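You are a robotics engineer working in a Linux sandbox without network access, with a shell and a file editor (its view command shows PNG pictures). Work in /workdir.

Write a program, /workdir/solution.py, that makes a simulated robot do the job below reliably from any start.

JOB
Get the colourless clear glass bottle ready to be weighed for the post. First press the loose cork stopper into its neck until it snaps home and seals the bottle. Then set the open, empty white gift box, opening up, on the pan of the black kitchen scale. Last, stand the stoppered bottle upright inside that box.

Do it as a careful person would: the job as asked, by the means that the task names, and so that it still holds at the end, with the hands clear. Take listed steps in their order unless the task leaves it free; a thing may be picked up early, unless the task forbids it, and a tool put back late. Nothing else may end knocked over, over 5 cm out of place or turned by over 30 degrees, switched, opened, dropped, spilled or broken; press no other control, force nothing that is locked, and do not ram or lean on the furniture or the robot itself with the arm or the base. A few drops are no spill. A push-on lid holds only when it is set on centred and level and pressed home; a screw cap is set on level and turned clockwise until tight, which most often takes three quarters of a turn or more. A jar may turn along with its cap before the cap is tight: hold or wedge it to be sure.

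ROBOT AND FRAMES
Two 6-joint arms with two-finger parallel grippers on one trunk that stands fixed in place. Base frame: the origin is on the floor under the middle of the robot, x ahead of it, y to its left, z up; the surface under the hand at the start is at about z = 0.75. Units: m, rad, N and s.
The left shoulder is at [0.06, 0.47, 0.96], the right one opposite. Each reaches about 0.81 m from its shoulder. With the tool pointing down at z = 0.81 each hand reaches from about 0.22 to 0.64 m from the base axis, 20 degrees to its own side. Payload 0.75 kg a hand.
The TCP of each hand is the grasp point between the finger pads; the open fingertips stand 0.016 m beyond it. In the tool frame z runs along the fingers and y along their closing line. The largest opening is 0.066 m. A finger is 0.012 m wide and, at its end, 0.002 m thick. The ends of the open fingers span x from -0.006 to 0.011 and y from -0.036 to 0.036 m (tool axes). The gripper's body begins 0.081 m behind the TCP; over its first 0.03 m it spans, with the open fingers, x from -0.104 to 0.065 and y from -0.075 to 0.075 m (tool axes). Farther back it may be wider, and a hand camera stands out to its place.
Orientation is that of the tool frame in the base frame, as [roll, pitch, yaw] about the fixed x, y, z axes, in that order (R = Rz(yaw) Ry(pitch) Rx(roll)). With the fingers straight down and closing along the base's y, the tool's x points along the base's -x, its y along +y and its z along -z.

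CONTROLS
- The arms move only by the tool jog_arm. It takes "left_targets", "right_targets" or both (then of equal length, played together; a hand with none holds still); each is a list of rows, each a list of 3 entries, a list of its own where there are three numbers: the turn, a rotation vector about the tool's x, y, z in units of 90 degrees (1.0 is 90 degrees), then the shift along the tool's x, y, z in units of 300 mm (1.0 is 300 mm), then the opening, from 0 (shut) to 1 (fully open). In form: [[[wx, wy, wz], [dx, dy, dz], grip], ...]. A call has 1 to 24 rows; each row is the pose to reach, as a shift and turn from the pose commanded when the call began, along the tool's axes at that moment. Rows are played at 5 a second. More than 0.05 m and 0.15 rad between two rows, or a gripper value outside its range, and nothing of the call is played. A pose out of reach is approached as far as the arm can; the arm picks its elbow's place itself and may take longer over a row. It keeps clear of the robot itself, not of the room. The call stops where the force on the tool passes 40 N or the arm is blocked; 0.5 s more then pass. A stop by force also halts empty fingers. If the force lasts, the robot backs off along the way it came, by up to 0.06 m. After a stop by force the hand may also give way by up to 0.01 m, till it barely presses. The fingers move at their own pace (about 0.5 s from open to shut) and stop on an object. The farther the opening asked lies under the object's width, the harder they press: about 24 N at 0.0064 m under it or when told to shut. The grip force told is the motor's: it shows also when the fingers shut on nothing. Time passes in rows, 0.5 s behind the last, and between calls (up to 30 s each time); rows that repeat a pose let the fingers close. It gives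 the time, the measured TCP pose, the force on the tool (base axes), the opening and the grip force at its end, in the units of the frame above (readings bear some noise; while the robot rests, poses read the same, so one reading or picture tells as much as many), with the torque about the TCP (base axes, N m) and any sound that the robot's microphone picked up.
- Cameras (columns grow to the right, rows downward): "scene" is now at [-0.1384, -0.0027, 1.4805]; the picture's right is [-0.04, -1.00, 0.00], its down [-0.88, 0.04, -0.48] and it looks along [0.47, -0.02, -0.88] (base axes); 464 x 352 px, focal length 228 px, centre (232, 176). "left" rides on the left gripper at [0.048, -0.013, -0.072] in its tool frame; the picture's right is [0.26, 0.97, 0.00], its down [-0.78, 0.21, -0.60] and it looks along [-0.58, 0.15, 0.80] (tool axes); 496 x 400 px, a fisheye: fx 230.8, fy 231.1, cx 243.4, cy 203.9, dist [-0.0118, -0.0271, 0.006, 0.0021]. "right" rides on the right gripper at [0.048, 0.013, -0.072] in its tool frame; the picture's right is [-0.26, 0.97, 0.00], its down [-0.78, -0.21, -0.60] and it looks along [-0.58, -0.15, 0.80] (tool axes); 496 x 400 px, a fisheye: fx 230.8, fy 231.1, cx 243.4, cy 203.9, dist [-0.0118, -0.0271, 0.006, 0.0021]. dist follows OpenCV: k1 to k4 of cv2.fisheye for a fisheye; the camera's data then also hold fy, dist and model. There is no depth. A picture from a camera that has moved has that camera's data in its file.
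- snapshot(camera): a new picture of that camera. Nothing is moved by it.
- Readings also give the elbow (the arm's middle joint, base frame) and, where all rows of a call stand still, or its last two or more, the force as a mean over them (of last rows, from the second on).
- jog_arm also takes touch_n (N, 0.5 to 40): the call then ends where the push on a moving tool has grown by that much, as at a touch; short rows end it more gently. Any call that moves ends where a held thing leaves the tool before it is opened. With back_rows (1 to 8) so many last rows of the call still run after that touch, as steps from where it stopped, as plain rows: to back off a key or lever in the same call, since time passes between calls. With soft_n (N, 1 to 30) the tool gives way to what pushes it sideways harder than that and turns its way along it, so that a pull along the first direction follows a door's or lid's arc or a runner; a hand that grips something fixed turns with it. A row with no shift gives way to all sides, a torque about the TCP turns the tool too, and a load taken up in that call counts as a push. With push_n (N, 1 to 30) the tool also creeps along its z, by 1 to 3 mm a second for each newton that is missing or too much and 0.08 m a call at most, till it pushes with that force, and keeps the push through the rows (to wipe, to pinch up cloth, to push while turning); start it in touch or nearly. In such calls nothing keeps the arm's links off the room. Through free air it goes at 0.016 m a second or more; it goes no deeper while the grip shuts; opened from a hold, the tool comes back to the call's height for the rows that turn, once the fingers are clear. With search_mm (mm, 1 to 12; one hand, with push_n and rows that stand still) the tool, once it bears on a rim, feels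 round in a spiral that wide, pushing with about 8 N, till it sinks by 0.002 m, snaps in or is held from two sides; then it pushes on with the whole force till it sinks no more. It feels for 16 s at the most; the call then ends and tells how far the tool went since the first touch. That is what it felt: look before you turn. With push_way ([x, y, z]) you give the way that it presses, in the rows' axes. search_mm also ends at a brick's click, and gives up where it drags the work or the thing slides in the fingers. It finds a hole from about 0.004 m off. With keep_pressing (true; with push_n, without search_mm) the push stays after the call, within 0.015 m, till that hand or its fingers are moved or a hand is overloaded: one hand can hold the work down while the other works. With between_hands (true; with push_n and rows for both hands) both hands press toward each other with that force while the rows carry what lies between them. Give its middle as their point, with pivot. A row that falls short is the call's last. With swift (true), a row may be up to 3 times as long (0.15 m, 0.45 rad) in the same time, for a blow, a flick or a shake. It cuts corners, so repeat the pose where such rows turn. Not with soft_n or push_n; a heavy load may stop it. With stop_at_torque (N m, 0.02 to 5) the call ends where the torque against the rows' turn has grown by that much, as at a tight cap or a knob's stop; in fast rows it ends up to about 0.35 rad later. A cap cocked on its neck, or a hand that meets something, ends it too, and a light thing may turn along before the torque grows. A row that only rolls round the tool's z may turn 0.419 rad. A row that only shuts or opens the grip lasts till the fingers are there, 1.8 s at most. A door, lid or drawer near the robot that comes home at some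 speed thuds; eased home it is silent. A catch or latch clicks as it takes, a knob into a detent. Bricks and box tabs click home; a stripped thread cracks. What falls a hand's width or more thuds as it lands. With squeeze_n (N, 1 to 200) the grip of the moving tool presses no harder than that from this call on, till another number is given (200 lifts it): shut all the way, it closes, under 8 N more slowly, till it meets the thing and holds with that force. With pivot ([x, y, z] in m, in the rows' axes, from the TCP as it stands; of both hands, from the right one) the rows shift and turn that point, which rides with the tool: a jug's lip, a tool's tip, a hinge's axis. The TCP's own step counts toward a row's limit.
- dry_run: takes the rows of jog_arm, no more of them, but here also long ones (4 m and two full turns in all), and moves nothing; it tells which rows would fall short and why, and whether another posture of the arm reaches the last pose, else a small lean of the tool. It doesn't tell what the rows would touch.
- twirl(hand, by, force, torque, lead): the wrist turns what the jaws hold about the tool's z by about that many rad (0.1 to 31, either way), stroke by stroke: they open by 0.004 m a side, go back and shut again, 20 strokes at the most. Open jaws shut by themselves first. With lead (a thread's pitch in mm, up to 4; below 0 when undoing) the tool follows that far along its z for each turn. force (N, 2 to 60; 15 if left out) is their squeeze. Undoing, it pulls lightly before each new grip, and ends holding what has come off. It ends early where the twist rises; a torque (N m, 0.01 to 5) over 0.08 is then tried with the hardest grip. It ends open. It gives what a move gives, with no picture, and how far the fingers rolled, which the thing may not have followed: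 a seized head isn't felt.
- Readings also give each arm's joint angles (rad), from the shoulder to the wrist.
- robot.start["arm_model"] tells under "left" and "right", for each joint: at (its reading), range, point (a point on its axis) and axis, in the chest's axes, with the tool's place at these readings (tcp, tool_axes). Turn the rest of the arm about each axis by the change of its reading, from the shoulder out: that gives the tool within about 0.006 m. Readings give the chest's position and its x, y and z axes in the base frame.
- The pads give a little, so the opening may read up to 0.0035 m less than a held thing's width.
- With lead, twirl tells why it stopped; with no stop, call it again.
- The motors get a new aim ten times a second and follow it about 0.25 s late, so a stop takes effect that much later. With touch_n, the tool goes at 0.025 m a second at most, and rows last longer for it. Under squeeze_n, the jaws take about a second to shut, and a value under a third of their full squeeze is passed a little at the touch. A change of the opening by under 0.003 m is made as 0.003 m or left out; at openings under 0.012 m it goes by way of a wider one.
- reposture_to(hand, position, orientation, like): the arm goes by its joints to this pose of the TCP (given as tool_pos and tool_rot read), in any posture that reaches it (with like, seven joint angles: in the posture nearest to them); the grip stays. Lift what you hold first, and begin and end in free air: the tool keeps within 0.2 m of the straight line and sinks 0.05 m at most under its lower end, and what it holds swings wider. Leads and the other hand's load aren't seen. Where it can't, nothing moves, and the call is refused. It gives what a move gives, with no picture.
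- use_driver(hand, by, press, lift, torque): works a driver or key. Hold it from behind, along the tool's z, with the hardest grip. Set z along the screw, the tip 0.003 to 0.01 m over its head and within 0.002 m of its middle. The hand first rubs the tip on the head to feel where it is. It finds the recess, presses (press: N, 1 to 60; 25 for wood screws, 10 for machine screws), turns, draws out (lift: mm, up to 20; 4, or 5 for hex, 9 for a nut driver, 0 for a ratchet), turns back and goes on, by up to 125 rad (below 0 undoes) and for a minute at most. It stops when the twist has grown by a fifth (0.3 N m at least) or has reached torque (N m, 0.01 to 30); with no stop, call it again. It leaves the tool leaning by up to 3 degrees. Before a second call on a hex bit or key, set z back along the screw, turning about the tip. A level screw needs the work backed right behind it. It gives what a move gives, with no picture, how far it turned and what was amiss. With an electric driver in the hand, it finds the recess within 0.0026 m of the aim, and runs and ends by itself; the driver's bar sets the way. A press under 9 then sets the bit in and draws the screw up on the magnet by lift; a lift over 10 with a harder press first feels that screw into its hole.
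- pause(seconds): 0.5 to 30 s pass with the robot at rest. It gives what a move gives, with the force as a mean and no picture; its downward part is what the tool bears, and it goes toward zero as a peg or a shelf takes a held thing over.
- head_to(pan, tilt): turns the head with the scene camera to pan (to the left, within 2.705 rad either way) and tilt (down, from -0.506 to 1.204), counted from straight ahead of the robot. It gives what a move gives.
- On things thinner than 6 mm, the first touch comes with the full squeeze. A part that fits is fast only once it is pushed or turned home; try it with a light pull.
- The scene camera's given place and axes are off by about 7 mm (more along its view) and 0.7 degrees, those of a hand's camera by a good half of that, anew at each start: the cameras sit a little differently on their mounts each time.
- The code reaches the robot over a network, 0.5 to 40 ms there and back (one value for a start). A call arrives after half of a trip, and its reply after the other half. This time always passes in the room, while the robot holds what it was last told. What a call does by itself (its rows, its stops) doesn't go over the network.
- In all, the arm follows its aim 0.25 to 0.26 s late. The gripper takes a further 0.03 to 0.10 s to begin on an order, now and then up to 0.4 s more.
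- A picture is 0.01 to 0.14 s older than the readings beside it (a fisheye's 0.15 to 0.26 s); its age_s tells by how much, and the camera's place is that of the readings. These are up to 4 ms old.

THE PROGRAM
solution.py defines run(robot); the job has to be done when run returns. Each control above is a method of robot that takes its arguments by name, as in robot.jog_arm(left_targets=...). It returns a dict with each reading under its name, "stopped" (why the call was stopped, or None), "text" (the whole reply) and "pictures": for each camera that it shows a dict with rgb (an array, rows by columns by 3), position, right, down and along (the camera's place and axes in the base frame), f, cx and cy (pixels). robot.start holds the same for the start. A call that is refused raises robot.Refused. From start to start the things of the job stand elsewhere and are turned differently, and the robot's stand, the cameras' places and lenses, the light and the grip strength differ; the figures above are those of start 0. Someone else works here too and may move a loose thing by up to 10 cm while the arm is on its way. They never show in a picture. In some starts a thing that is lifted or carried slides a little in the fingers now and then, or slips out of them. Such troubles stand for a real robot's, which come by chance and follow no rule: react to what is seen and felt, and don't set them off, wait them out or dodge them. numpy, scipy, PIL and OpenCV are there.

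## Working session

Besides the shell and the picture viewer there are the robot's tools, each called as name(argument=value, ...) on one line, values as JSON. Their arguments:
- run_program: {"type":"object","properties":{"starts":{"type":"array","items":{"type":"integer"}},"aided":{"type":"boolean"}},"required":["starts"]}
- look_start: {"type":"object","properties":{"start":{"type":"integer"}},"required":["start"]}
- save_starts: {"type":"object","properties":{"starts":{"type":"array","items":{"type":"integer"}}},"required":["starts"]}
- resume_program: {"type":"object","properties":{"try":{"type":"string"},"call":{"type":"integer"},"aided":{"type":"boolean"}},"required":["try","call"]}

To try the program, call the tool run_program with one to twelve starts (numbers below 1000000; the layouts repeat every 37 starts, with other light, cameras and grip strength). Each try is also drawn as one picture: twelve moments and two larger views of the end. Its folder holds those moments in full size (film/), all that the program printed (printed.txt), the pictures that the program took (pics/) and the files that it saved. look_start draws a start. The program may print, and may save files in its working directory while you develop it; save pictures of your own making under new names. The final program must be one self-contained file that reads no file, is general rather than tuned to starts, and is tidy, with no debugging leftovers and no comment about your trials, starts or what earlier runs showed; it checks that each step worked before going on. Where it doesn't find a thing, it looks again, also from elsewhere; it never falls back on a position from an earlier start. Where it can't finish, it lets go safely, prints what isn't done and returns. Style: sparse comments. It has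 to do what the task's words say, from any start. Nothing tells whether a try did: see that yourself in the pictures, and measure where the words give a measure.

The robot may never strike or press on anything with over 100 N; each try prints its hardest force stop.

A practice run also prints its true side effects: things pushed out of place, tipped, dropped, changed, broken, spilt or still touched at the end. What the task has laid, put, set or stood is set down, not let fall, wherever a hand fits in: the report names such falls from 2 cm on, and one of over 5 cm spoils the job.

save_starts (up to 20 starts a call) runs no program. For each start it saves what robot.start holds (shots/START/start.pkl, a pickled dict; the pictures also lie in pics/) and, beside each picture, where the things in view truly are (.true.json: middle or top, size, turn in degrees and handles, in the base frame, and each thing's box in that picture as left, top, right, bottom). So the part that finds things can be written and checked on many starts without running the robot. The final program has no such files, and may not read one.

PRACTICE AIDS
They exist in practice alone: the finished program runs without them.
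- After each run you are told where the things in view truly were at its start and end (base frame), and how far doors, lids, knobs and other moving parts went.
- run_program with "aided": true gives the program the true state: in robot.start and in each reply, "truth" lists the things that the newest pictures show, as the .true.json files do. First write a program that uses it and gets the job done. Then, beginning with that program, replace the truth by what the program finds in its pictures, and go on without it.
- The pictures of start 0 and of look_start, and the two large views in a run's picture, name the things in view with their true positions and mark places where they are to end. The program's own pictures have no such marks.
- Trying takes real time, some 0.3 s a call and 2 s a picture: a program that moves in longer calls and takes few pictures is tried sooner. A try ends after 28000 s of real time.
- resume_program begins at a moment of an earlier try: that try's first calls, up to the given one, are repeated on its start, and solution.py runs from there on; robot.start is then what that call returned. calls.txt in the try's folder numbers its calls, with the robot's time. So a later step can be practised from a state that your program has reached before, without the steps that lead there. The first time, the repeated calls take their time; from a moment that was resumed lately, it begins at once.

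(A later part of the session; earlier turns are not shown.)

```bash
cd /workdir && cat src/40_motion.py src/50_plans.py
```

```text
# Clearance. An arm is a set of balls; an obstacle is a post (x, y, radius, top).

def arm_balls(hand, pose, q, opening=FULL_OPENING):
    balls = [[0.048, -0.013 * SIDE[hand], -0.078, 0.02], [-0.075, 0, -0.105, 0.036], [-0.045, 0, -0.135, 0.03],
             [0, 0, -0.105, 0.04], [0, 0, -0.15, 0.04], [0, 0, -0.2, 0.06]]
    for side in (-1, 1):
        balls.append([0, 0.048 * side, -0.105, 0.04])
        balls += [[0.002, side * (opening / 2 + out), z, radius] for out, z, radius in
                  ((0, 0.008, 0.008), (0.003, -0.015, 0.012), (0.01, -0.04, 0.018), (0.018, -0.065, 0.024))]
    balls = np.array(balls)
    forearm = np.linspace(backed(pose, HAND_LENGTH)[..., :3, 3], elbow_of(hand, q), 7, axis=-2)
    return np.concatenate([transform(pose, balls[:, :3]), forearm], -2), np.r_[balls[:, 3], np.full(7, 0.052)]


def outside(aside, above):
    return np.where((aside > 0) & (above > 0), np.hypot(aside, above), np.maximum(aside, above))


def clearance(hand, pose, posts, opening=FULL_OPENING, other_arm=None, slack=0.0):
    """Least distance of the arm from the obstacles; -1 where it cannot take the pose."""
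    q = inverse(hand, pose)
    centres, radii = arm_balls(hand, pose, q, opening)
    room = outside(centres[..., 0] - STAND_FRONT, centres[..., 2] - STAND_TOP)
    for x, y, radius, top in posts:
        room = np.minimum(room, outside(length(centres[..., :2] - [x, y]) - radius, centres[..., 2] - top))
    for centre, radius in zip(*other_arm or ()):
        room = np.minimum(room, length(centres - centre) - radius - 0.01)
    possible = ((q > JOINT_MIN - 2 * slack) & (q < JOINT_MAX + slack)).all(-1)
    return np.where(possible & (centres[..., 2] - radii > TABLE).all(-1), (room - radii).min(-1), -1.0)


class Rig:
    """The robot, moved and read in the calibrated frame."""

    def __init__(self, robot):
        self.robot, self.reading = robot, robot.head_to(pan=0.0, tilt=0.95)
        self.calibration = Calibration()
        self.commanded = {hand: self.read_pose(hand) for hand in HANDS}
        self.opening = dict.fromkeys(HANDS, FULL_OPENING)
        self.sag = dict.fromkeys(HANDS, 0.0)
        self.free = {}
        self.heard = ""
        self.resting = False

    def call(self, control, **arguments):
        try:
            reply = getattr(self.robot, control)(**arguments)
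        except self.robot.Refused as refusal:
            raise Trouble(f"{control} was refused ({refusal})") from refusal
        self.heard += "".join(line for line in reply["text"].splitlines() if "heard" in line)
        return reply

    def act(self, control, **arguments):
        """A call with readings; a hand that is stopped in it is commanded to where it stands."""
        self.reading, self.resting = self.call(control, **arguments), control == "pause"
        for hand in HANDS:
            if f"{hand} hand" in (self.reading["stopped"] or ""):
                self.commanded[hand] = self.read_pose(hand)

    def read_pose(self, hand):
        rotation = Rotation.from_euler("xyz", self.reading[f"{hand}_tool_rot"]).as_matrix()
        return make_pose(rotation, self.reading[f"{hand}_tool_pos"])

    def joints(self, hand):
        return np.delete(self.reading[f"{hand}_joint angles"], 2) * np.where([1, 0, 0, 1, 0, 1], -SIDE[hand], 1)

    def tool(self, hand):
        return self.calibration.correction(hand, self.joints(hand)) @ self.read_pose(hand)

    def width(self, hand):
        return self.reading[f"{hand}_gripper_width"]

    def balls(self, hand):
        return arm_balls(hand, self.tool(hand), self.joints(hand), self.width(hand))

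    def look(self, camera):
        if not self.resting:
            self.act("pause", seconds=0.5)
        picture = self.call("snapshot", camera=camera)["pictures"][camera]
        view = View(camera, picture, self.read_pose(camera) if camera in HANDS else None)
        view.pose = self.calibration.camera_pose(view)
        for hand in HANDS:
            if hand == camera and self.opening[hand] == FULL_OPENING:
                view.free *= self.free.get(hand, 1)
            else:
                view.hide(*(part[hand == camera:] for part in self.balls(hand)))
        return view

    def play(self, hand, poses, hold=0, **options):
        """Command these poses, given as the motors read them, one a row."""
        poses = poses + poses[-1:] * hold
        for first in range(0, len(poses), 24):
            part = poses[first:first + 24]
            steps = np.linalg.inv(self.commanded[hand]) @ np.array(part)
            rows = [[(turn_vector(step[:3, :3]) / (np.pi / 2)).tolist(), (step[:3, 3] / 0.3).tolist(),
                     self.opening[hand] / FULL_OPENING] for step in steps]
            self.act("jog_arm", **{f"{hand}_targets": rows}, **options)
            self.commanded[hand] = part[-1]
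            if self.reading["stopped"] or "out of reach" in self.reading["text"]:
                reason = self.reading["stopped"] or f"a pose was out of the {hand} arm's reach"
                self.anchor(hand)
                raise Trouble(reason.split(";")[0])

    def anchor(self, hand):
        """Command the pose that is read, so that the commanded pose, from which rows count, is known again."""
        self.commanded[hand] = self.read_pose(hand)
        self.act("reposture_to", hand=hand, position=self.reading[f"{hand}_tool_pos"],
                 orientation=self.reading[f"{hand}_tool_rot"], like=self.reading[f"{hand}_joint angles"])

    def grip(self, hand, opening, squeeze=200):
        self.opening[hand] = opening
        self.play(hand, [self.commanded[hand]], hold=2, squeeze_n=squeeze)

    def relax(self, hand):
        self.play(hand, straight(self.commanded[hand], self.read_pose(hand), 0.01))

    def drive(self, hand, stops):
        """Command these joint angles in turn."""
        stops = [inverse(hand, self.commanded[hand]), *stops]
        self.play(hand, [pose for a, b in zip(stops, stops[1:]) for pose in by_joints(hand, a, b)])

    def shoulder_leads(self, hand, q):
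        """How far the shoulder's command has to run ahead, for its friction and sag, to go down and to go up."""
        lever = extension(hand, forward(hand, q))
        return np.array([0.006, 0.011 - 0.07 * lever]) - self.sag[hand] * lever

    def steer(self, hand, path):
        """Take the arm through these joint angles."""
        now, stops = inverse(hand, self.read_pose(hand)), []
        lead = inverse(hand, self.commanded[hand]) - now
        for before, q in zip([now, *path], path):
            lead = lead * np.exp(-np.abs(q - before) / 0.1)
            down, up = self.shoulder_leads(hand, q)
            lead[1] = max(lead[1], down) if q[1] > before[1] else min(lead[1], up)
            stops.append(q + lead)
        self.drive(hand, stops)

    def glide(self, hand, pose):
        path = straight(self.read_pose(hand), self.calibration.as_read(hand, pose), 0.012)
        self.steer(hand, inverse(hand, np.array(path)))

    def bears_down(self, hand):
        return (self.read_pose(hand) - self.commanded[hand])[2, 3] > 0.018

    def reach(self, hand, pose, within=0.003):
        for _ in range(5):
            self.glide(hand, pose)
            if gap(self.tool(hand), pose)[0] < within or self.bears_down(hand):
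                break
        if gap(self.tool(hand), pose)[0] > 0.015:
            raise Trouble(f"the {hand} hand did not get to its place")

    def bend(self, hand, *changes):
        """Change the command of the three big joints."""
        self.drive(hand, inverse(hand, self.commanded[hand]) + np.pad(changes, ((0, 0), (0, 3))))

    def steady(self, hand):
        """Take the shoulder's command back into the middle of its play, so that the arm does not creep on."""
        now, commanded = inverse(hand, np.array([self.read_pose(hand), self.commanded[hand]]))
        self.bend(hand, [0, now[1] + self.shoulder_leads(hand, now).mean() - commanded[1], 0])

    def levers(self, hand, point):
        """How a point of the tool moves with each of the three big joints."""
        places = transform(forward(hand, self.joints(hand) + 1e-4 * np.eye(4, 6, -1)), point)[:, 0]
        return (places[1:] - places[0]).T / 1e-4

    def lower(self, hand, drop):
        """Move by the shoulder alone, so that friction keeps the other joints where they are."""
        self.steer(hand, [nodded(hand, self.read_pose(hand), drop)])

    def lift(self, hand, rise):
        goal = self.tool(hand)[2, 3] + rise
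        for _ in range(8):
            if self.tool(hand)[2, 3] < goal:
                self.lower(hand, min(self.tool(hand)[2, 3] - goal, -0.005))

    def sink(self, hand, depth):
        """Go down until the hand meets something, by this much at most; tells how far it went."""
        start, gone = self.tool(hand)[2, 3], [0.0] * 3
        while gone[-1] < depth and not self.bears_down(hand) and len(gone) < 20 + depth / 0.001:
            self.lower(hand, np.clip(depth - gone[-1], 0.002, 0.003))
            gone.append(start - self.tool(hand)[2, 3])
            if gone[-1] > 0.002 and gone[-1] - gone[-3] < 0.001:
                break
        return gone[-1]

    def land(self, hand, pose, rise, beyond):
        """Sink onto a pose from above, and at most this far beyond; gives the height over it at the end."""
        self.reach(hand, forward(hand, nodded(hand, pose, -rise)), within=0.004)
        height = (self.tool(hand) - pose)[2, 3]
        return height - self.sink(hand, height + beyond)

    def miss(self, hand, point, goal):
        """How far beside the goal `lower` would take a point of the tool, and its height over the goal."""
        offset, way = transform(self.tool(hand), point)[0] - goal, self.levers(hand, point)[:, 1]
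        return length(offset - way * offset[2] / way[2]), offset[2]

    def settle(self, hand, point, goal, within=0.001):
        """Bring a point of the tool to the goal by small hops, which free the joints from their friction."""
        for count in range(14):
            error = goal - transform(self.tool(hand), point)[0]
            if count and self.miss(hand, point, goal)[0] < within * (1 + count / 14) and abs(error[2]) < 0.0015:
                break
            if self.bears_down(hand):
                raise Trouble(f"something is under the {hand} hand")
            change = np.linalg.solve(self.levers(hand, point), error * (0.6 if length(error) < 0.003 else 0.9))
            self.bend(hand, change + HOP, change + HOP, change, change)

    def rise(self, hand, posts):
        """Go straight up over everything on the table, tilting the tool outward where the joints need it."""
        pose = self.read_pose(hand)
        across = turn_z(outward(hand, pose))[:, 1]
        leans, path = turn(np.outer(np.arange(0, -0.6, -0.02), across)), []
        needed = np.clip(clearance(hand, pose, posts, self.width(hand), slack=0.2) - 0.002, -0.05, 0.02)
        for _ in np.arange(pose[2, 3], TABLE + BOTTLE_HEIGHT + 0.08, 0.02):
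            options = make_pose(leans @ pose[:3, :3], pose[:3, 3] + 0.02 * Z)
            options = options[clearance(hand, options, posts, self.width(hand), slack=0.02) > needed]
            if len(options):
                pose = options[0]
                path.append(inverse(hand, pose))
        self.steer(hand, path)

    def travel(self, hand, pose, posts):
        """Go by the joints, round the obstacles."""
        other_arm = self.balls(OTHER[hand])
        ends = start, goal = np.array([self.joints(hand), inverse(hand, self.calibration.as_read(hand, pose))])
        slack = 0.15 + np.abs(start - np.clip(start, JOINT_MIN, JOINT_MAX))

        def room(q):
            tool = self.calibration.correction(hand, q) @ forward(hand, q)
            return np.minimum(clearance(hand, tool, posts, self.width(hand), other_arm, slack),
                              tool[..., 2, 3] - TABLE - 0.06)

        def clear(a, b):
            path = np.linspace(a, b, 3 + int(np.abs((b - a) * [3, 3, 3, 1, 1, 1]).max() / 0.1))[1:]
            away = gap(forward(hand, path)[:, None], forward(hand, ends))[0]
            return (room(path) > np.minimum(0.04, (at_ends - 0.004 + 0.15 * away).min(1))).all()

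        at_ends = np.maximum(room(ends), [-0.05, 0.005])
        rng = np.random.default_rng(0)
        vias = start + rng.random((4000, 1)) * (goal - start) + rng.normal(0, 0.7, (4000, 6)) * rng.random((4000, 1))
        vias = np.clip(vias, JOINT_MIN, JOINT_MAX)
        vias = vias[room(vias) > 0.02]
        for via in vias[np.argsort(length((vias[:, None] - ends) * [2, 2, 2, 1, 1, 0.5]).sum(1))]:
            if clear(start, via) and clear(via, goal):
                path = by_joints(hand, start, via, 0.85) + by_joints(hand, via, goal, 0.85)
                return self.steer(hand, inverse(hand, np.array(path)))
        raise Trouble(f"there is no clear way for the {hand} arm")

    def park(self, hand, posts):
        if max(gap(self.tool(hand), survey_pose(hand, SURVEY[-1]))) > 0.05:
            self.travel(hand, survey_pose(hand, SURVEY[-1]), posts)

    def survey(self, swing):
        """Pictures of the table from all round, with the hands swung aside by so many degrees."""
        views = []
        for hand in HANDS:
            for stop in SURVEY:
                self.travel(hand, survey_pose(hand, stop, swing), ANYTHING)
                views.append(self.look(hand))
        return views + [self.look("scene")]

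    def calibrate(self, views):
        free, tips = {}, {}
        for hand in HANDS:
            free[hand], tips[hand] = find_fingers([view for view in views if view.camera == hand])
        for view in views:
            view.free *= free.get(view.camera, 1)
        calibration, agreement = calibrate(views, tips)
        if agreement < 0.5:
            raise Trouble("the cameras' pictures do not agree")
        self.calibration, self.free = calibration, free
        for view in views:
            view.pose = calibration.camera_pose(view)


def survey_pose(hand, stop, swing=0):
    x, y, z, heading, tilt, roll = stop
    side = SIDE[hand]
    return hand_pose(np.array([x, side * y, z]), *np.radians([side * (heading + swing), tilt, side * roll]))


# Choice of hand and grasp. A thing's pose has its origin under its middle; a grasp is the tool's pose in that frame.
# Where there is no plan, the answer is None.

def bottle_posts(bottle):
    x, y, z = bottle[:3, 3]
    return [(x, y, 0.04, z + SHOULDER_HEIGHT), (x, y, 0.018, z + BOTTLE_HEIGHT + 0.02)]


def box_posts(box):
    return [(box[0, 3], box[1, 3], 0.07, box[2, 3] + BOX_HEIGHT)]


def upright(pose, yaw, height=None):
    return make_pose(turn_z(yaw), pose[..., :3, 3] if height is None else np.where(Z, height, pose[..., :3, 3]))


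def lies(pose):
    return pose[2, 2] < 0.7


def strain(hand, pose, posts, opening=FULL_OPENING, margin=0.012, bend=1.0):
    """The cost of a pose for being near obstacles, or so stretched that the elbow's friction reads as a force."""
    room, q = clearance(hand, pose, posts, opening), inverse(hand, pose)
    return (np.where(room > margin, 0.04 / np.clip(room, margin, 0.04), np.inf)
            + 20 * np.maximum(0, bend - q[..., 2]) ** 2 + 2 * np.maximum(0, 0.5 - q[..., 4]))


def path_is_clear(hand, poses, posts, opening, margin=0.012):
    path = np.array([pose for a, b in zip(poses, poses[1:]) for pose in straight(a, b, 0.03)])
    return clearance(hand, path, posts, opening).min() > margin and np.abs(np.diff(inverse(hand, path), axis=0)).max() < 0.6


def cheapest(options):
    return (option[1:] for option in sorted(options, key=lambda option: option[0]) if option[0] < np.inf)


def over_neck(hand, bottle, height, tilt, aside=0.0, depth=0.0):
    return hand_pose(bottle[:3, 3] + (BOTTLE_HEIGHT + height) * Z, outward(hand, bottle) + aside, tilt, depth=depth)


def plan_cork(cork, bottle, box):
    """The hand, and a grasp across the cork's head."""
    posts = bottle_posts(bottle) + box_posts(box)
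    heading, tilt = np.radians(combinations(range(0, 360, 180 if lies(cork) else 10), range(14, 75, 3)))
    grasps = hand_pose(HEAD_MIDDLE, heading, tilt, depth=-0.006)
    options = []
    for hand in HANDS:
        cost = (2 * np.abs(tilt - 0.35) + 0.2 * np.abs(inverse(hand, cork @ grasps)[:, 5])
                + sum(strain(hand, backed(cork @ grasps, back), posts, margin=0.002) for back in (0, 0.04, 0.08)) / 2
                + strain(hand, over_neck(hand, bottle, 0.04, tilt), []))
        options += zip(cost, [hand] * len(cost), grasps)
    return next(cheapest(options), None)


def plan_press(bottle):
    """The hand that can press on the cork most nearly upright, and its tilt."""
    options = [(2 * tilt + strain(hand, over_neck(hand, bottle, 0.05, tilt), [], margin=0.001), hand, tilt)
               for hand in HANDS for tilt in np.radians(range(0, 60, 5))]
    return next(cheapest(options), None)


def box_waypoint(box, goal, bottle):
    """Where the box passes on its way to the goal, round the bottle."""
    ends = np.array([box[:2, 3], goal[:2, 3]])
    vias = ends[0] + combinations(*[np.linspace(-0.2, 0.2, 21)] * 2).T
    room = length(np.linspace(vias[:, None], ends, 20) - bottle[:2, 3]).min((0, 2))
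    needed = min(0.135, length(ends - bottle[:2, 3]).min() - 0.002)
    cost = length(vias[:, None] - ends) @ [1.1, 1] + 100 * np.maximum(0, needed - room)
    return vias[np.argmin(cost + (vias[:, 0] < STAND_FRONT + 0.085))]


def plan_box(box, goal, bottle, clutter):
    """The hand, a pinch on one wall of the box, and the box's way to above the goal."""
    posts, height, via = bottle_posts(bottle), TABLE + BOX_LIFT, box_waypoint(box, goal, bottle)
    quarter, wall, along, tilt, skew = combinations(range(4), (-1, 1), (0, -0.015), np.radians(range(0, 61, 10)),
                                                    np.radians(range(-120, 121, 15)))
    points = np.stack([along, wall * (BOX_WIDTH - BOX_WALL) / 2, 0 * wall + BOX_HEIGHT - 0.006], -1)
    grasps = make_pose(turn_z(quarter * np.pi / 2), 0 * Z) @ hand_pose(points, 0.0, tilt)
    spins = wrapped(yaw_of(goal) - yaw_of(box), np.pi / 2) + skew
    crowding = 40 * np.maximum(0, 0.05 - clutter((box @ grasps)[:, :2, 3])) + np.where(along * tilt < -0.014, np.inf, 0)
    options = []
    for hand in HANDS:
        cost = (1.4 * np.abs(tilt - 0.2) - 20 * along + 0.25 * np.abs(spins) + 2 * np.abs(wrapped(skew, np.pi / 2))
                + crowding + strain(hand, box @ grasps, posts, PINCH_OPENING)
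                + strain(hand, upright(goal, yaw_of(box) + spins) @ grasps, posts, PINCH_OPENING))
        options += zip(cost, [hand] * len(cost), grasps, spins)
    for hand, grasp, spin in cheapest(options):
        end = upright(goal, yaw_of(box) + spin, height)
        way = [upright(box, yaw_of(box), height), make_pose(turn_z(yaw_of(box)), [*via, height]), end]
        poses = np.array([shifted(box, 0.08 * Z), box, *way, shifted(end, -BOX_LIFT * Z), shifted(end, 0.05 * Z)])
        if path_is_clear(hand, poses @ grasp, posts, PINCH_OPENING):
            return hand, grasp, way
    return None


def free_spots(clutter, pan, radius):
    """Poses on the table where a thing of this radius has room."""
    spots = GRID[::15, ::15].reshape(-1, 2)
    on_scale = np.abs((spots - pan[:2, 3]) @ pan[:2, :2] + [PAN_OFFSET, 0])
    room = np.min([clutter(spots), outside(*(on_scale - SCALE_SIZE / 2).T), spots[:, 0] - STAND_FRONT - 0.015], axis=0)
    return make_pose(np.eye(3), np.insert(spots[room > radius], 2, TABLE, axis=1))


def plan_relay(box, pan, bottle, clutter):
    """A move of the box to a free spot from where a hand can take it on to the pan."""
    hand = "left" if pan[1, 3] > box[1, 3] else "right"
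    options = [(extension(hand, spot) + 0.5 * gap(spot, box)[0], upright(spot, outward(hand, spot)))
               for spot in free_spots(clutter, pan, 0.072) if gap(spot, box)[0] < 0.25 and gap(spot, bottle)[0] > 0.125]
    for spot, in cheapest(options):
        plan = plan_box(box, spot, bottle, clutter)
        if plan and plan_box(upright(spot, yaw_of(plan[2][-1])), pan, bottle, clutter):
            return plan
    return None


def bottle_way(bottle, spin, end):
    """The bottle's poses from its place to the end; if it lies, it is first stood up over its foot, with this spin."""
    way, edge = [bottle], np.array([BOTTLE_WIDTH / 2, 0, 0])
    for share in np.arange(1, 7) / 6 if lies(bottle) else ():
        rotation = turn_z(spin * share ** 2) @ bottle[:3, :3] @ turn_y(-share * np.arccos(bottle[2, 2]))
        way.append(make_pose(rotation, transform(bottle, edge)[0] - rotation @ edge + 0.01 * share * Z))
    return way + [upright(place, yaw_of(place), TABLE + BOTTLE_LIFT) for place in (way[-1], end)] + [end]


def plan_bottle(bottle, goal, box):
    """The hand, a grasp of the bottle's neck, and the bottle's way to the goal, ending as square to it as may be."""
    tilt, aside, end_aside = np.radians(combinations(range(20, 90, 10), range(-60, 61, 15), range(-40, 41, 5)))
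    options = []
    for hand in HANDS:
        facing = wrapped(outward(hand, bottle) + aside - yaw_of(bottle))
        spins = facing * lies(bottle)
        grasps = hand_pose(NECK_GRIP_HEIGHT * Z, facing - spins, tilt, depth=0.004)
        ends = upright(goal, outward(hand, goal) + end_aside - facing + spins)
        cost = (np.abs(tilt - 0.87) + 0.4 * (np.abs(aside) + np.abs(end_aside)) + 0.5 * np.abs(spins)
                + 2 * np.abs(wrapped(yaw_of(ends) - yaw_of(goal), np.pi / 2))
                + 2 * np.mean([strain(hand, place @ grasps, [], bend=1.3) for place in bottle_way(bottle, spins, ends)], 0))
        options += zip(cost, [hand] * len(cost), grasps, spins, ends)
    for hand, grasp, spin, end in cheapest(options):
        way = bottle_way(bottle, spin, end)
        poses = np.array(way) @ grasp
        if path_is_clear(hand, [backed(poses[0], 0.08), *poses, backed(poses[-1], 0.08)], box_posts(box), FULL_OPENING):
            return hand, grasp, way[1:]
    return None
```

```bash
cd /workdir && cat dev/wrap.py dev/ed.py dev/sv.py dev/data.py; ls runs/022_start61; tail -60 runs/022_start61/dev.txt | cut -c1-220
```

```text
import pickle, traceback, time, sys
NAMES={'cork':'clear gift bottle stopper','bottle':'clear gift bottle','box':'gift box','scale':'kitchen scale'}
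class Proxy:
    def __init__(s,robot):
        s.r=robot; s.start=robot.start; s.Refused=robot.Refused; s.log=[('start',{},robot.start)]; s.f=open('dev.txt','w'); s.T={}; s.note(robot.start)
    def note(s,o):
        for t in o.get('truth',[]): s.T[t['name']+('_top' if 'top' in t else '')]=t
    def say(s,*a): print(f'[{len(s.log)-1}]',*[np.round(x,4).tolist() if isinstance(x,(np.ndarray,float,np.floating)) else x for x in a],file=s.f,flush=True)
    def __getattr__(s,name):
        def f(**k):
            o=getattr(s.r,name)(**k); s.log.append((name,k,o)); s.note(o)
            ex=[l for l in o['text'].split('\n') if not l.startswith(('left_','right_','chest','head ','clock','taken','stops so far')) and 'joints allow' not in l]
            if (ex and name!='pause') or 'heard' in o['text'] or o['stopped']: s.say('>>',ex,o['stopped'])
            return o
        return f
_run=run
def run(robot):
    D=Proxy(robot); G=globals()
    def after(owner,name,show):
        f=G[name] if owner is None else getattr(owner,name)
        def g(*a,**k):
            r=f(*a,**k); show(r,*a); return r
        if owner is None: G[name]=g
        else: setattr(owner,name,g)
    def before(name):
        f=getattr(Job,name)
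        def g(*a,**k):
            D.say('==',name,round(D.log[-1][2].get('clock',0))); return f(*a,**k)
        setattr(Job,name,g)
    def cal(r,*a): pickle.dump(r[0].__dict__,open('cal.pkl','wb')); D.say('calibrated',r[1])
    def fitted(r,outline,pose,views):
        who=sys._getframe(2).f_code.co_name
        if who in('best_fit','rough'): return
        n=outline.__name__[:-8]; t=D.T.get(NAMES.get(n,NAMES['bottle']),{})
        D.say(n,who,''.join(v.camera[0] for v in views),'s=%.2f'%r[1],r[0][:3,3],'d',np.round((r[0]-pose)[:3,3]*1e3,1),'%.0f'%np.degrees(gap(r[0],pose)[1]),t.get('centre',''),t.get('tilt',''))
    after(None,'calibrate',cal); after(None,'fit',fitted)
    for n in 'scale box bottle cork'.split(): after(None,'find_'+n,lambda r,*a,n=n:D.say('found',n,None if r is None else r[:3,3],None if r is None else round(np.degrees(np.arccos(min(1,r[2,2])))),D.T.get(NAMES[n],{}).get('centre','')))
    for n in 'cork press box relay bottle'.split(): after(None,'plan_'+n,lambda r,*a,n=n:r and sys._getframe(2).f_code.co_name!='plan_relay' and D.say('plan',n,r[0],round(np.degrees(r[1] if n=='press' else np.arccos(min(1,-r[1][2,2]))))))
    def st(n):
        def show(r,rig,h,*a):
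            if n!='bend' or sys._getframe(2).f_code.co_name not in('settle','lower'): D.say(n,h[0],rig.tool(h)[:3,3],'ld',np.round((rig.commanded[h]-rig.read_pose(h))[:3,3]*1e3).astype(int),'F',np.round(rig.reading[h+'_contact_force']).astype(int),rig.width(h),'' if r is None else r)
        return show
    for n in 'grip settle sink bend reach'.split(): after(Rig,n,st(n))
    def sc(r,j,v,*a):
        if not r and not a: D.say('>> cork unseen')
        c=j.rig.tool(j.hand)@j.cork_in_hand; t=D.T.get(NAMES['cork']); b=D.T.get(NAMES['bottle'])
        D.say('held',np.round(j.cork_in_hand[:3,3]*1e3,1),np.round(np.degrees(np.arcsin(-j.cork_in_hand[:2,2]))),'tip',np.round((c[:3,3]-j.mouth())*1e3,1),'mid',np.round((c[:3,3]+.0144*c[:3,2]-j.mouth())*1e3,1),*(['true',np.round((np.subtract(t['centre'],b['centre'])-.1384*Z)*1e3),t['tilt']] if t else []))
    after(Job,'sight_cork',sc)
    after(Job,'try_neck',lambda r,*a:D.say('TRY',r))
    for n in 'look_around withdraw put_back pick_cork insert_cork press_cork move_box move_bottle inspect'.split(): before(n)
    Trouble.__init__=lambda s,*a:D.say('TROUBLE',*a)
    try: _run(D)
    except Exception as e: print("CRASH",repr(e)); D.say('CRASH',traceback.format_exc())
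    finally: pickle.dump(D.log,open('log.pkl','wb'))
import os,re; os.chdir('/workdir')
def sub(f,a,b):
    s=open(f).read(); assert s.count(a)==1,(f,a,s.count(a)); open(f,'w').write(s.replace(a,b))
def redef(f,name,new):
    "replace a function or method (with its trailing blank lines kept)"
    s=open(f).read(); m=list(re.finditer(r'^( *)def '+name+r'\(.*\n(?:\n*\1 .*\n)+',s,re.M)); assert len(m)==1,(name,len(m))
    m=m[0]; rest=s[m.end():]
    open(f,'w').write(s[:m.start()]+(new.strip('\n')+'\n'+rest if new.strip() else rest.lstrip('\n')))
G,V,T,M,P,J=['src/'+n+'.py' for n in '10_geometry 20_views 30_things 40_motion 50_plans 60_job'.split()]
# cache of all surveys' plan views
exec(open('dev/data.py').read())
def surveys(r,most=3):
    V=load(r); S=[i for i,v in enumerate(V) if v.camera=='scene' and i>=14 and [w.camera[0] for w in V[i-14:i]]==list('l'*7+'r'*7)]
    for i in S[:most]: yield [hide(v) for v in V[i-14:i+1]]
if __name__=='__main__':
    out=pickle.load(open('dev/pv.pkl','rb')) if os.path.exists('dev/pv.pkl') else {}
    for r in RUNS:
        if r in out or r[:3]=='010': continue
        out[r]=[]
        for W in surveys(r):
            t=W[-1].T.get(NAMES['cork'])
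            if t and t['centre'][2]<.77: out[r].append((t,{h:np.float16(plan_view(W,TABLE+h)) for h in (.02,.0288)}))
    pickle.dump(out,open('dev/pv.pkl','wb')); print(sum(map(len,out.values())))
import pickle,re,glob,sys,time,os
for _f in 'src/10_geometry.py src/20_views.py src/30_things.py src/40_motion.py src/50_plans.py'.split():
    if os.path.exists('/workdir/'+_f): exec(compile(open('/workdir/'+_f).read(),_f,'exec'))
np.set_printoptions(precision=1,suppress=True,linewidth=200)
NAMES={'cork':'clear gift bottle stopper','bottle':'clear gift bottle','box':'gift box','pan':'kitchen scale pan_top'}
def tpose(T,k):
    t=T.get(NAMES[k])
    if t is None: return None
    if k=='pan': return make_pose(turn_z(np.radians(t['yaw']+90)),t['top'])
    return make_pose(turn_z(np.radians(t.get('yaw',0))),np.array(t['centre'])-Z*{'cork':.0144,'bottle':.1384,'box':.026}[k])
def load(run):
    "views of a run; each has .n (call), .tag, .T (truth so far), .width"
    L=pickle.load(open(f'/workdir/runs/{run}/log.pkl','rb')); cal=Calibration(); cal.__dict__=pickle.load(open(f'/workdir/runs/{run}/cal.pkl','rb'))
    tags={}
    for l in open(f'/workdir/runs/{run}/dev.txt'):
        m=re.match(r'\[(\d+)\] (\w+)',l)
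        if m: tags.setdefault(int(m[1]),m[2])
    T={}; V=[]; last=None; tag='survey'
    for i,(n,k,o) in enumerate(L):
        for t in o.get('truth',[]): T[t['name']+('_top' if 'top' in t else '')]=t
        if 'left_tool_pos' in o: last=o
        if i in tags and tags[i]!='calibrated': tag=tags[i]
        if n=='snapshot':
            c=k['camera']; tool=None if c=='scene' else make_pose(Rotation.from_euler('xyz',last[c+'_tool_rot']).as_matrix(),last[c+'_tool_pos'])
            v=View(c,o['pictures'][c],tool); v.pose=cal.camera_pose(v); v.n=i; v.tag=tag; v.T=dict(T); v.run=run; v.reading=last
            if tool is not None: v.hand=cal.correction(c,v.joints)@tool
            V.append(v)
    for h in HANDS:
        free,_=find_fingers([v for v in V[:15] if v.camera==h])
        for v in V:
            if v.camera==h: v.free=free
    return V
def hide(v):
    for h in HANDS:
        if h!=v.camera:
            P=make_pose(Rotation.from_euler('xyz',v.reading[h+'_tool_rot']).as_matrix(),v.reading[h+'_tool_pos']); v.hide(*arm_balls(h,P,inverse(h,P)))
    return v
RUNS=[os.path.basename(os.path.dirname(f)) for f in sorted(glob.glob('/workdir/runs/*/cal.pkl'))]
def crop(v,point,half,size=300,marks=(),img=None,label=None):
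    c=v.project(np.asarray(point)); s=size/(2*half); M=np.array([[s,0,size/2-.5-s*c[0]],[0,s,size/2-.5-s*c[1]]])
    im=cv2.warpAffine(np.ascontiguousarray((v.rgb if img is None else img)[...,::-1]),M,(size,size),flags=cv2.INTER_CUBIC)
    for P,col in marks:
        for u in v.project(np.reshape(P,(-1,3))): cv2.circle(im,tuple(np.round((M@[*u,1])*8).astype(int).clip(-9999,9999).tolist()),8,col,-1,cv2.LINE_AA,3)
    cv2.putText(im,label or f'{v.run[9:]} {v.n} {v.tag}',(2,12),0,0.4,(0,255,255)); return im
def sheet(ims,cols,name='/workdir/v/m.png'):
    ims=list(ims)
    while len(ims)%cols: ims.append(ims[0]*0)
    cv2.imwrite(name,np.vstack([np.hstack(ims[i:i+cols]) for i in range(0,len(ims),cols)]))
cal.pkl
calls.txt
dev.txt
film
film.png
log.pkl
pics
printed.txt
solution.py
[235] bottle expect sl s=0.62 [0.3439, 0.0719, 0.7514] d [-1.4, -2.1, 1.4] 0 [0.348, 0.072, 0.888] 0
[237] grip r [0.4003, -0.3615, 1.1279] ld [-1, 3, 10] F [2, 2, -6] 0.0659 
[237] plan bottle right 50
[237] == move_bottle 275
[240] corked expect r s=1.13 [0.3445, 0.0729, 0.7491] d [-0.8, -1.0, -0.9] 0 [0.348, 0.072, 0.888] 0
[240] corked follow r s=1.13 [0.3444, 0.0728, 0.7493] d [-0.1, -0.1, 0.1] 0 [0.348, 0.072, 0.888] 0
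[242] bottle expect sl s=0.67 [0.344, 0.0715, 0.7499] d [-0.4, -1.3, 0.6] 0 [0.348, 0.072, 0.888] 0
[244] reach r [0.3321, 0.0503, 1.0232] ld [2, 0, -11] F [-2, -2, 3] 0.0659 
[246] corked expect r s=0.82 [0.3466, 0.0757, 0.7474] d [2.1, 2.9, -1.8] 0 [0.348, 0.072, 0.888] 0
[246] corked follow rr s=0.90 [0.345, 0.0734, 0.749] d [-1.6, -2.4, 1.5] 0 [0.348, 0.072, 0.888] 0
[248] bottle expect sl s=0.69 [0.3445, 0.07, 0.7484] d [-0.5, -3.3, -0.5] 0 [0.348, 0.072, 0.888] 0
[250] reach r [0.3472, 0.0776, 0.9945] ld [4, 3, -2] F [-9, -15, -1] 0.0659 
[253] bottle expect sl s=0.76 [0.3441, 0.0707, 0.7492] d [-0.8, -2.6, 0.2] 0 [0.348, 0.072, 0.888] 0
[254] grip r [0.3477, 0.0786, 0.9957] ld [3, 2, -3] F [-7, -12, 0] 0.0306 
[256] reach r [0.3465, 0.0769, 1.0997] ld [2, 1, 5] F [-11, -20, -12] 0.027 
[257] reach r [0.3676, -0.0723, 1.1015] ld [-2, -3, 17] F [12, 14, 1] 0.0266 
[260] box expect sl s=0.11 [0.3748, -0.0789, 0.7656] d [8.8, -1.7, -1.4] 1 [0.37, -0.145, 0.794] 0
[260] TROUBLE the box is not where it was
[260] == withdraw 0
[260] == put_back 0
[262] reach r [0.3671, -0.0742, 1.1065] ld [2, 3, -2] F [0, -3, 1] 0.0266 
[263] reach r [0.3467, 0.0771, 1.0969] ld [1, 3, 5] F [-10, -20, -13] 0.0266 
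[264] TROUBLE the right hand did not get to its place
[264] == withdraw 302
[264] == put_back 302
[267] TROUBLE the right hand did not get to its place
[267] == withdraw 305
[267] == put_back 305
[270] TROUBLE the right hand did not get to its place
[270] == withdraw 308
[270] == put_back 308
[274] TROUBLE the right hand did not get to its place
[274] == withdraw 311
[274] == put_back 311
[278] TROUBLE the right hand did not get to its place
[278] == withdraw 315
[278] == put_back 315
[281] TROUBLE the right hand did not get to its place
[281] == withdraw 318
[281] == put_back 318
[285] TROUBLE the right hand did not get to its place
[285] == withdraw 321
[285] == put_back 321
[288] TROUBLE the right hand did not get to its place
[288] == withdraw 324
[288] == put_back 324
[291] TROUBLE the right hand did not get to its place
[291] == withdraw 327
[291] == put_back 327
[294] TROUBLE the right hand did not get to its place
[294] == withdraw 330
[294] == put_back 330
[297] TROUBLE the right hand did not get to its place
[297] == put_back 333
[300] TROUBLE the right hand did not get to its place
[300] sink r [0.3457, 0.0776, 1.042] ld [3, 1, -21] F [-5, -11, 6] 0.0252 0.0
[300] == withdraw 336
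[300] == put_back 336
[302] grip r [0.3447, 0.0778, 1.0415] ld [1, 0, 1] F [3, 3, 2] 0.0511 
[304] grip r [0.3422, 0.0754, 1.1189] ld [3, 3, -1] F [1, 3, 2] 0.0659 
```

```bash
cd /workdir && cat dev/tr.py; python3 dev/tr.py 022_start61 right 250 310 bottle | cut -c1-200; grep -n "box " runs/022_start61/dev.txt | tail -8 | cut -c1-200
```

```text
# truth trace: run hand a b names
exec(open('dev/data.py').read())
r,h,a,b=sys.argv[1:5]; L=pickle.load(open(f'runs/{r}/log.pkl','rb')); cal=Calibration(); cal.__dict__=pickle.load(open(f'runs/{r}/cal.pkl','rb'))
for i in range(int(a),int(b)+1):
    n,k,o=L[i]
    if n!='jog_arm': continue
    P=make_pose(Rotation.from_euler('xyz',o[h+'_tool_rot']).as_matrix(),o[h+'_tool_pos']); P=cal.correction(h,inverse(h,P))@P; T={t['name']:t for t in o.get('truth',[]) if 'centre' in t}
    print(i,len(k.get(h+'_targets',[])),P[:3,3]*1e3,o[h+'_gripper_width'],*[(np.round(np.array(T[NAMES[x]]['centre'])*1e3).astype(int).tolist(),T[NAMES[x]]['tilt']) for x in sys.argv[5:] if NAMES[x] in T],*[l for l in o['text'].split('\n') if 'heard' in l])
250 1 [347.2  77.6 994.5] 0.0659 ([348, 72, 888], 0)
254 3 [347.7  78.6 995.7] 0.0306 ([348, 72, 889], 0)
255 1 [ 347.7   77.8 1001.2] 0.0306 ([348, 71, 894], 0)
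256 9 [ 346.4   76.9 1099.7] 0.027 ([353, 70, 946], 2)
257 13 [ 367.6  -72.4 1101.6] 0.0266 ([375, -72, 947], 4)
261 1 [ 366.9  -74.5 1107.1] 0.0266 ([375, -73, 953], 4)
262 1 [ 367.1  -74.2 1106.5] 0.0266 ([377, -73, 952], 5)
263 13 [ 346.7   77.1 1096.9] 0.0266 ([354, 75, 942], 3)
264 7 [ 347.9   78.9 1044.3] 0.0266 ([355, 78, 890], 3)
265 2 [ 344.9   74.1 1044.7] 0.0266 ([354, 75, 890], 4)
266 1 [ 344.1   73.  1049.4] 0.0266 ([353, 76, 895], 4)
267 3 [ 347.4   76.8 1044.4] 0.0266 ([354, 77, 890], 3)
268 2 [ 345.8   74.8 1046.9] 0.0266 ([353, 74, 893], 3)
269 1 [ 345.5   73.8 1050.4] 0.0266 ([353, 75, 896], 4)
270 3 [ 346.9   77.3 1043.9] 0.0266 ([352, 76, 890], 2)
271 2 [ 345.6   74.9 1043.7] 0.0266 ([351, 73, 890], 2)
272 1 [ 344.7   73.3 1046.2] 0.0266 ([351, 72, 892], 3)
273 1 [ 343.8   72.9 1051.8] 0.0266 ([350, 73, 898], 3)
274 4 [ 348.8   77.4 1043.5] 0.0266 ([354, 74, 889], 2)
275 2 [ 346.7   74.6 1043.6] 0.0266 ([352, 72, 890], 2)
276 1 [ 345.    73.5 1048.3] 0.0266 ([350, 72, 894], 2)
277 1 [ 345.2   72.6 1054.6] 0.0266 ([352, 72, 901], 3)
278 4 [ 347.2   76.1 1043.3] 0.0266 ([351, 73, 889], 2)
279 2 [ 345.7   74.3 1046.7] 0.0266 ([350, 71, 893], 2)
280 1 [ 345.1   73.1 1049.8] 0.0266 ([350, 71, 896], 2)
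281 3 [ 348.    75.8 1042.9] 0.0266 ([350, 71, 889], 1)
282 2 [ 346.8   74.8 1043.8] 0.0266 ([350, 70, 890], 1)
283 1 [ 346.3   74.  1046.7] 0.0266 ([349, 69, 893], 1)
284 1 [ 345.1   73.2 1050.5] 0.0266 ([349, 68, 897], 1)
285 3 [ 348.    76.9 1042.6] 0.0266 ([350, 70, 889], 1)
286 2 [ 346.1   73.7 1043.6] 0.0266 ([348, 66, 890], 1)
287 1 [ 345.    73.7 1050.7] 0.0266 ([348, 68, 897], 1)
288 3 [ 347.3   76.9 1042.3] 0.0266 ([348, 68, 889], 1)
289 2 [ 346.7   74.1 1045.7] 0.0266 ([348, 66, 892], 1)
290 1 [ 345.7   72.6 1052.1] 0.0266 ([347, 66, 899], 1)
291 4 [ 346.8   76.9 1042.4] 0.0263 ([347, 66, 889], 2)
292 2 [ 345.    76.3 1045.2] 0.0259 ([348, 70, 892], 1)
293 1 [ 344.7   75.3 1049.5] 0.0259 ([348, 71, 896], 2)
294 3 [ 347.    77.3 1042.4] 0.0259 ([349, 72, 889], 1)
295 2 [ 345.8   74.9 1043.3] 0.0256 ([348, 70, 890], 1)
296 1 [ 345.9   73.9 1047.7] 0.0256 ([348, 70, 894], 2)
297 3 [ 347.4   76.9 1042.3] 0.0256 ([348, 70, 889], 1)
298 2 [ 345.2   74.  1042.7] 0.0252 ([345, 69, 889], 1)
299 1 [ 344.3   72.6 1049.8] 0.0252 ([345, 69, 896], 2)
300 3 [ 345.7   77.7 1042.1] 0.0252 ([344, 71, 889], 1)
301 3 [ 345.    78.1 1042.1] 0.0252 ([343, 71, 889], 1)
302 3 [ 344.8   77.8 1041.5] 0.0511 ([342, 72, 888], 0)
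303 4 [ 342.6   75.3 1118.5] 0.0511 ([342, 72, 888], 0)
304 3 [ 342.2   75.4 1118.9] 0.0659 ([342, 72, 888], 0)
305 15 [ 403.  -357.8 1131.1] 0.0659 ([342, 72, 888], 0)
94:[195] box follow r s=1.69 [0.4667, 0.0878, 0.7487] d [0.0, 0.0, 0.0] 0 [0.471, 0.086, 0.776] 0
97:[201] box expect r s=1.33 [0.4664, 0.0882, 0.7485] d [-0.3, 0.3, -0.3] 0 [0.471, 0.086, 0.776] 0
98:[201] box follow rr s=1.44 [0.4665, 0.0881, 0.7485] d [0.1, -0.1, 0.1] 0 [0.471, 0.086, 0.776] 0
101:[207] box expect rsl s=0.78 [0.4653, 0.0881, 0.75] d [-1.2, 0.0, 1.5] 0 [0.471, 0.086, 0.776] 0
111:[233] box expect r s=1.62 [0.3659, -0.0771, 0.767] d [0.5, 1.4, 1.6] 1 [0.367, -0.078, 0.794] 0
112:[233] box follow r s=1.63 [0.3659, -0.0771, 0.767] d [0.0, -0.0, 0.0] 0 [0.367, -0.078, 0.794] 0
129:[260] box expect sl s=0.11 [0.3748, -0.0789, 0.7656] d [8.8, -1.7, -1.4] 1 [0.37, -0.145, 0.794] 0
130:[260] TROUBLE the box is not where it wasTraceback (most recent call last):
  File "/workdir/dev/tr.py", line 5, in <module>
    n,k,o=L[i]
          ~^^^
IndexError: list index out of range
```

View /workdir/runs/022_start61/film.png

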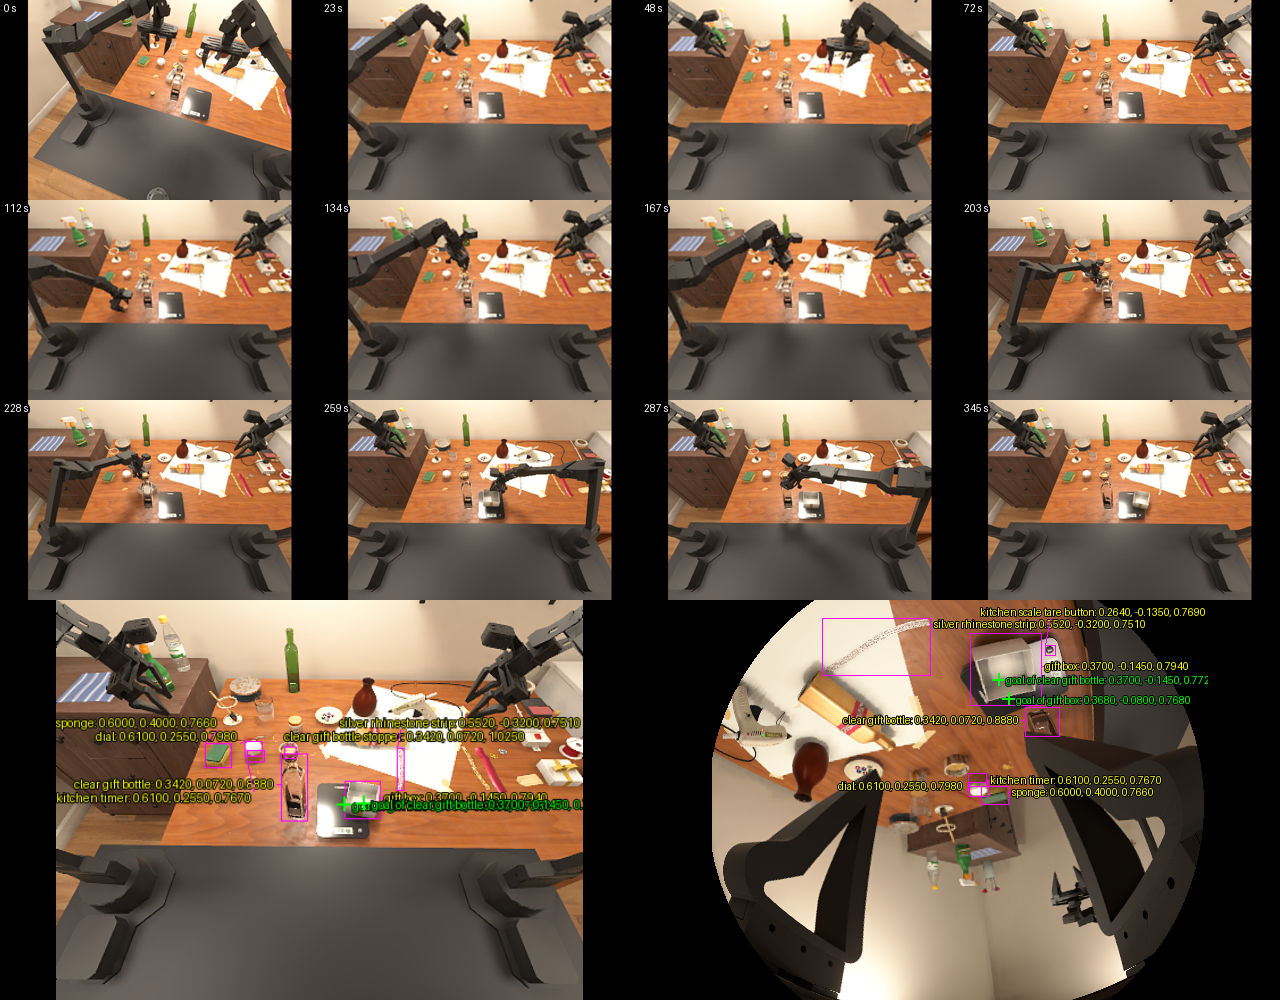

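```bash
cd /workdir
cat > dev/wd.py <<'E'
import re,glob
for f in sorted(glob.glob('runs/*/dev.txt')):
    L=open(f).read().split('\n'); out=[];on=False
    for l in L:
        if '== move_bottle' in l: on=True; out.append('|')
        elif '== ' in l: on=False
        m=re.match(r'\[\d+\] (grip|reach|sink) . .*\] (0\.\d+)',l)
        if on and m and float(m[2])<.05: out.append('%.1f'%(1e3*float(m[2])))
    if len(out)>1: print(f.split('/')[1],*out)
E
python3 dev/wd.py | cut -c1-120; grep -n "found\|TROUBLE\|plan \|scale" runs/022_start63/dev.txt | cut -c1-170
```

```text
009_start3 | 30.2 29.4 29.1 28.9 28.9 28.6 28.6
011_start19 | 29.0 | 29.5 29.5 29.5 29.4 29.4 29.4 29.4
012_start0 | 30.2 30.2 30.2 30.2 30.2 30.2 30.2
012_start10 | 29.6 29.6 29.6 29.6 29.6 29.6 29.6
012_start15 | 31.0 31.5 31.5 31.5 31.5 31.5 31.5
012_start25 | 31.8 31.8 31.8
012_start29 | 29.0 28.4 28.4 28.4 28.4 28.4 28.3
012_start36 | 31.2 31.2 31.2 31.2 31.2 31.2 31.2
012_start4 | | 31.5 31.2 31.2 31.2 31.2 30.2 30.2
012_start6 | 30.4 30.4 30.2
013_start25 | 28.2 28.2 28.2 28.2 28.2 28.2 28.2
013_start5 | 31.3 31.3 31.3 31.3 31.3 31.3 31.3
014_start14 | 29.2 29.2 29.2 29.2 29.2 29.2 29.2
014_start22 | 27.0 27.4 27.4 27.4 27.4 27.4 27.4
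014_start6 | 29.4 29.4 29.4 29.4 29.4 29.4 29.4
014_start9 | |
015_start34 | 27.7 27.7 27.7 27.7 27.7 27.7 27.7
015_start9 | 29.0
016_start13 | 25.6 25.6 0.0
016_start16 | 32.2 31.9 0.0 | | |
016_start7 | 28.3 27.7 0.0
017_start23 | | 27.6 27.6 27.6 27.6 27.6 27.6 27.6
017_start24 | 25.6 25.6 25.6 25.6 25.4 25.4 25.4
017_start26 | 30.0 29.7 29.3 29.3 28.5 28.5 28.5
017_start27 | | 29.4 29.4 29.4 29.4 29.4 29.4 29.4
017_start28 | 30.9 30.9 30.9 30.9 30.9 30.9 30.9
017_start30 | 28.3 28.3 28.3 28.3 28.3 28.3 28.3
017_start31 | 30.0 30.0 30.0 30.0 30.0 30.0 30.0
017_start32 | 31.3 31.3 31.3 31.3 31.3 31.3 31.3
017_start33 | 28.3 28.3 28.3 28.3 28.3 28.3 28.3
019_start11 | 27.5 27.5 27.5 27.5 27.5 27.5 27.5
019_start18 | 31.5 31.5 31.5 31.5 31.5 31.3 31.3
019_start20 | 31.5 31.5 31.5 31.5 31.5 31.5 31.2
019_start26 | 30.0 30.0 29.7 29.7 29.7 29.7 29.7
019_start37 | 30.2 30.0 30.0 30.0 30.0 30.0 28.8
019_start40 | 31.1 30.7 30.6 30.6 30.6 30.6 30.6
019_start43 | 29.6 29.6 29.6 29.6 29.2 29.2 29.2
019_start46 | 27.6 27.6 27.6 27.6 27.6 27.6 27.6
019_start55 | 32.6 32.6 31.8 31.8 31.8 31.8 31.4
019_start56 | 29.7 29.7 29.7 29.7 29.7 29.7 29.5
020_start13 | 25.9 24.3 0.0
020_start16 | 31.9 32.9
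020_start28 | 31.2 | |
020_start7 | 26.9 26.9 0.0 | 26.3 26.3 26.0 26.0 26.0 26.0 26.0 26.0 26.0 26.0 26.0 26.0 26.0 | 30.5 30.5 28.6 28.6 28.6
022_start57 | 31.7 31.5 31.5 31.5 31.5 31.5 31.5
022_start58 | 29.7 30.3 30.3 30.3 30.3 30.3 30.3
022_start59 | 26.4 26.4 26.4 26.4 26.4 26.4 26.4
022_start60 | 27.6 27.6 27.6 27.6 27.6 27.3 27.6
022_start61 | 30.6 27.0 26.6
022_start62 | 30.1 30.1 30.1 30.1 30.1 30.1 30.1
022_start63 | 30.1 30.1 30.1 30.1 30.1 30.1 30.1
022_start64 | 29.1 29.1 29.1 28.2 27.5 27.5 27.5
022_start65 | 30.8 30.8 31.0 31.0 31.0 31.0 31.0
022_start66 | 29.8 29.8 29.8 29.8 29.8 29.8 29.8
022_start67 | 28.4 28.4 28.4 28.4 28.4 28.4 28.4
022_start68 | 28.4 28.4 28.4 28.4 28.4 28.4 28.4
6:[51] found box [0.5376, 0.1949, 0.752] 2 [0.536, 0.194, 0.776]
7:[51] found scale [0.4013, -0.0792, 0.7475] 0 [0.4, -0.08, 0.759]
8:[51] found bottle [0.3562, 0.0699, 0.749] 0 [0.355, 0.07, 0.888]
9:[51] found cork [0.372, 0.2207, 0.7524] 0 [0.37, 0.22, 0.764]
11:[51] plan cork left 20
48:[111] plan press left 10
68:[138] plan relay left 40
84:[170] scale expect lsr s=1.19 [0.4027, -0.0802, 0.7479] d [1.4, -1.1, 0.4] 0 [0.4, -0.08, 0.759] 0
93:[187] plan box right 50
109:[213] TROUBLE stopped in row 12 (right hand): the held thing left the tool
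115:[265] found box [0.4985, -0.0294, 0.7688] 2 [0.497, -0.031, 0.794]
116:[265] found scale [0.4015, -0.0791, 0.7479] 0 [0.4, -0.08, 0.759]
117:[265] found bottle [0.3567, 0.069, 0.7494] 0 [0.355, 0.07, 0.888]
119:[265] plan box right 10
135:[309] scale expect rsl s=0.84 [0.4013, -0.0791, 0.7484] d [-0.3, 0.0, 0.6] 0 [0.4, -0.08, 0.759] 0
143:[327] plan bottle right 50
166:[388] scale expect rsl s=1.03 [0.4016, -0.0806, 0.7478] d [0.0, -1.4, -0.0] 0 [0.4, -0.08, 0.759] 0
```

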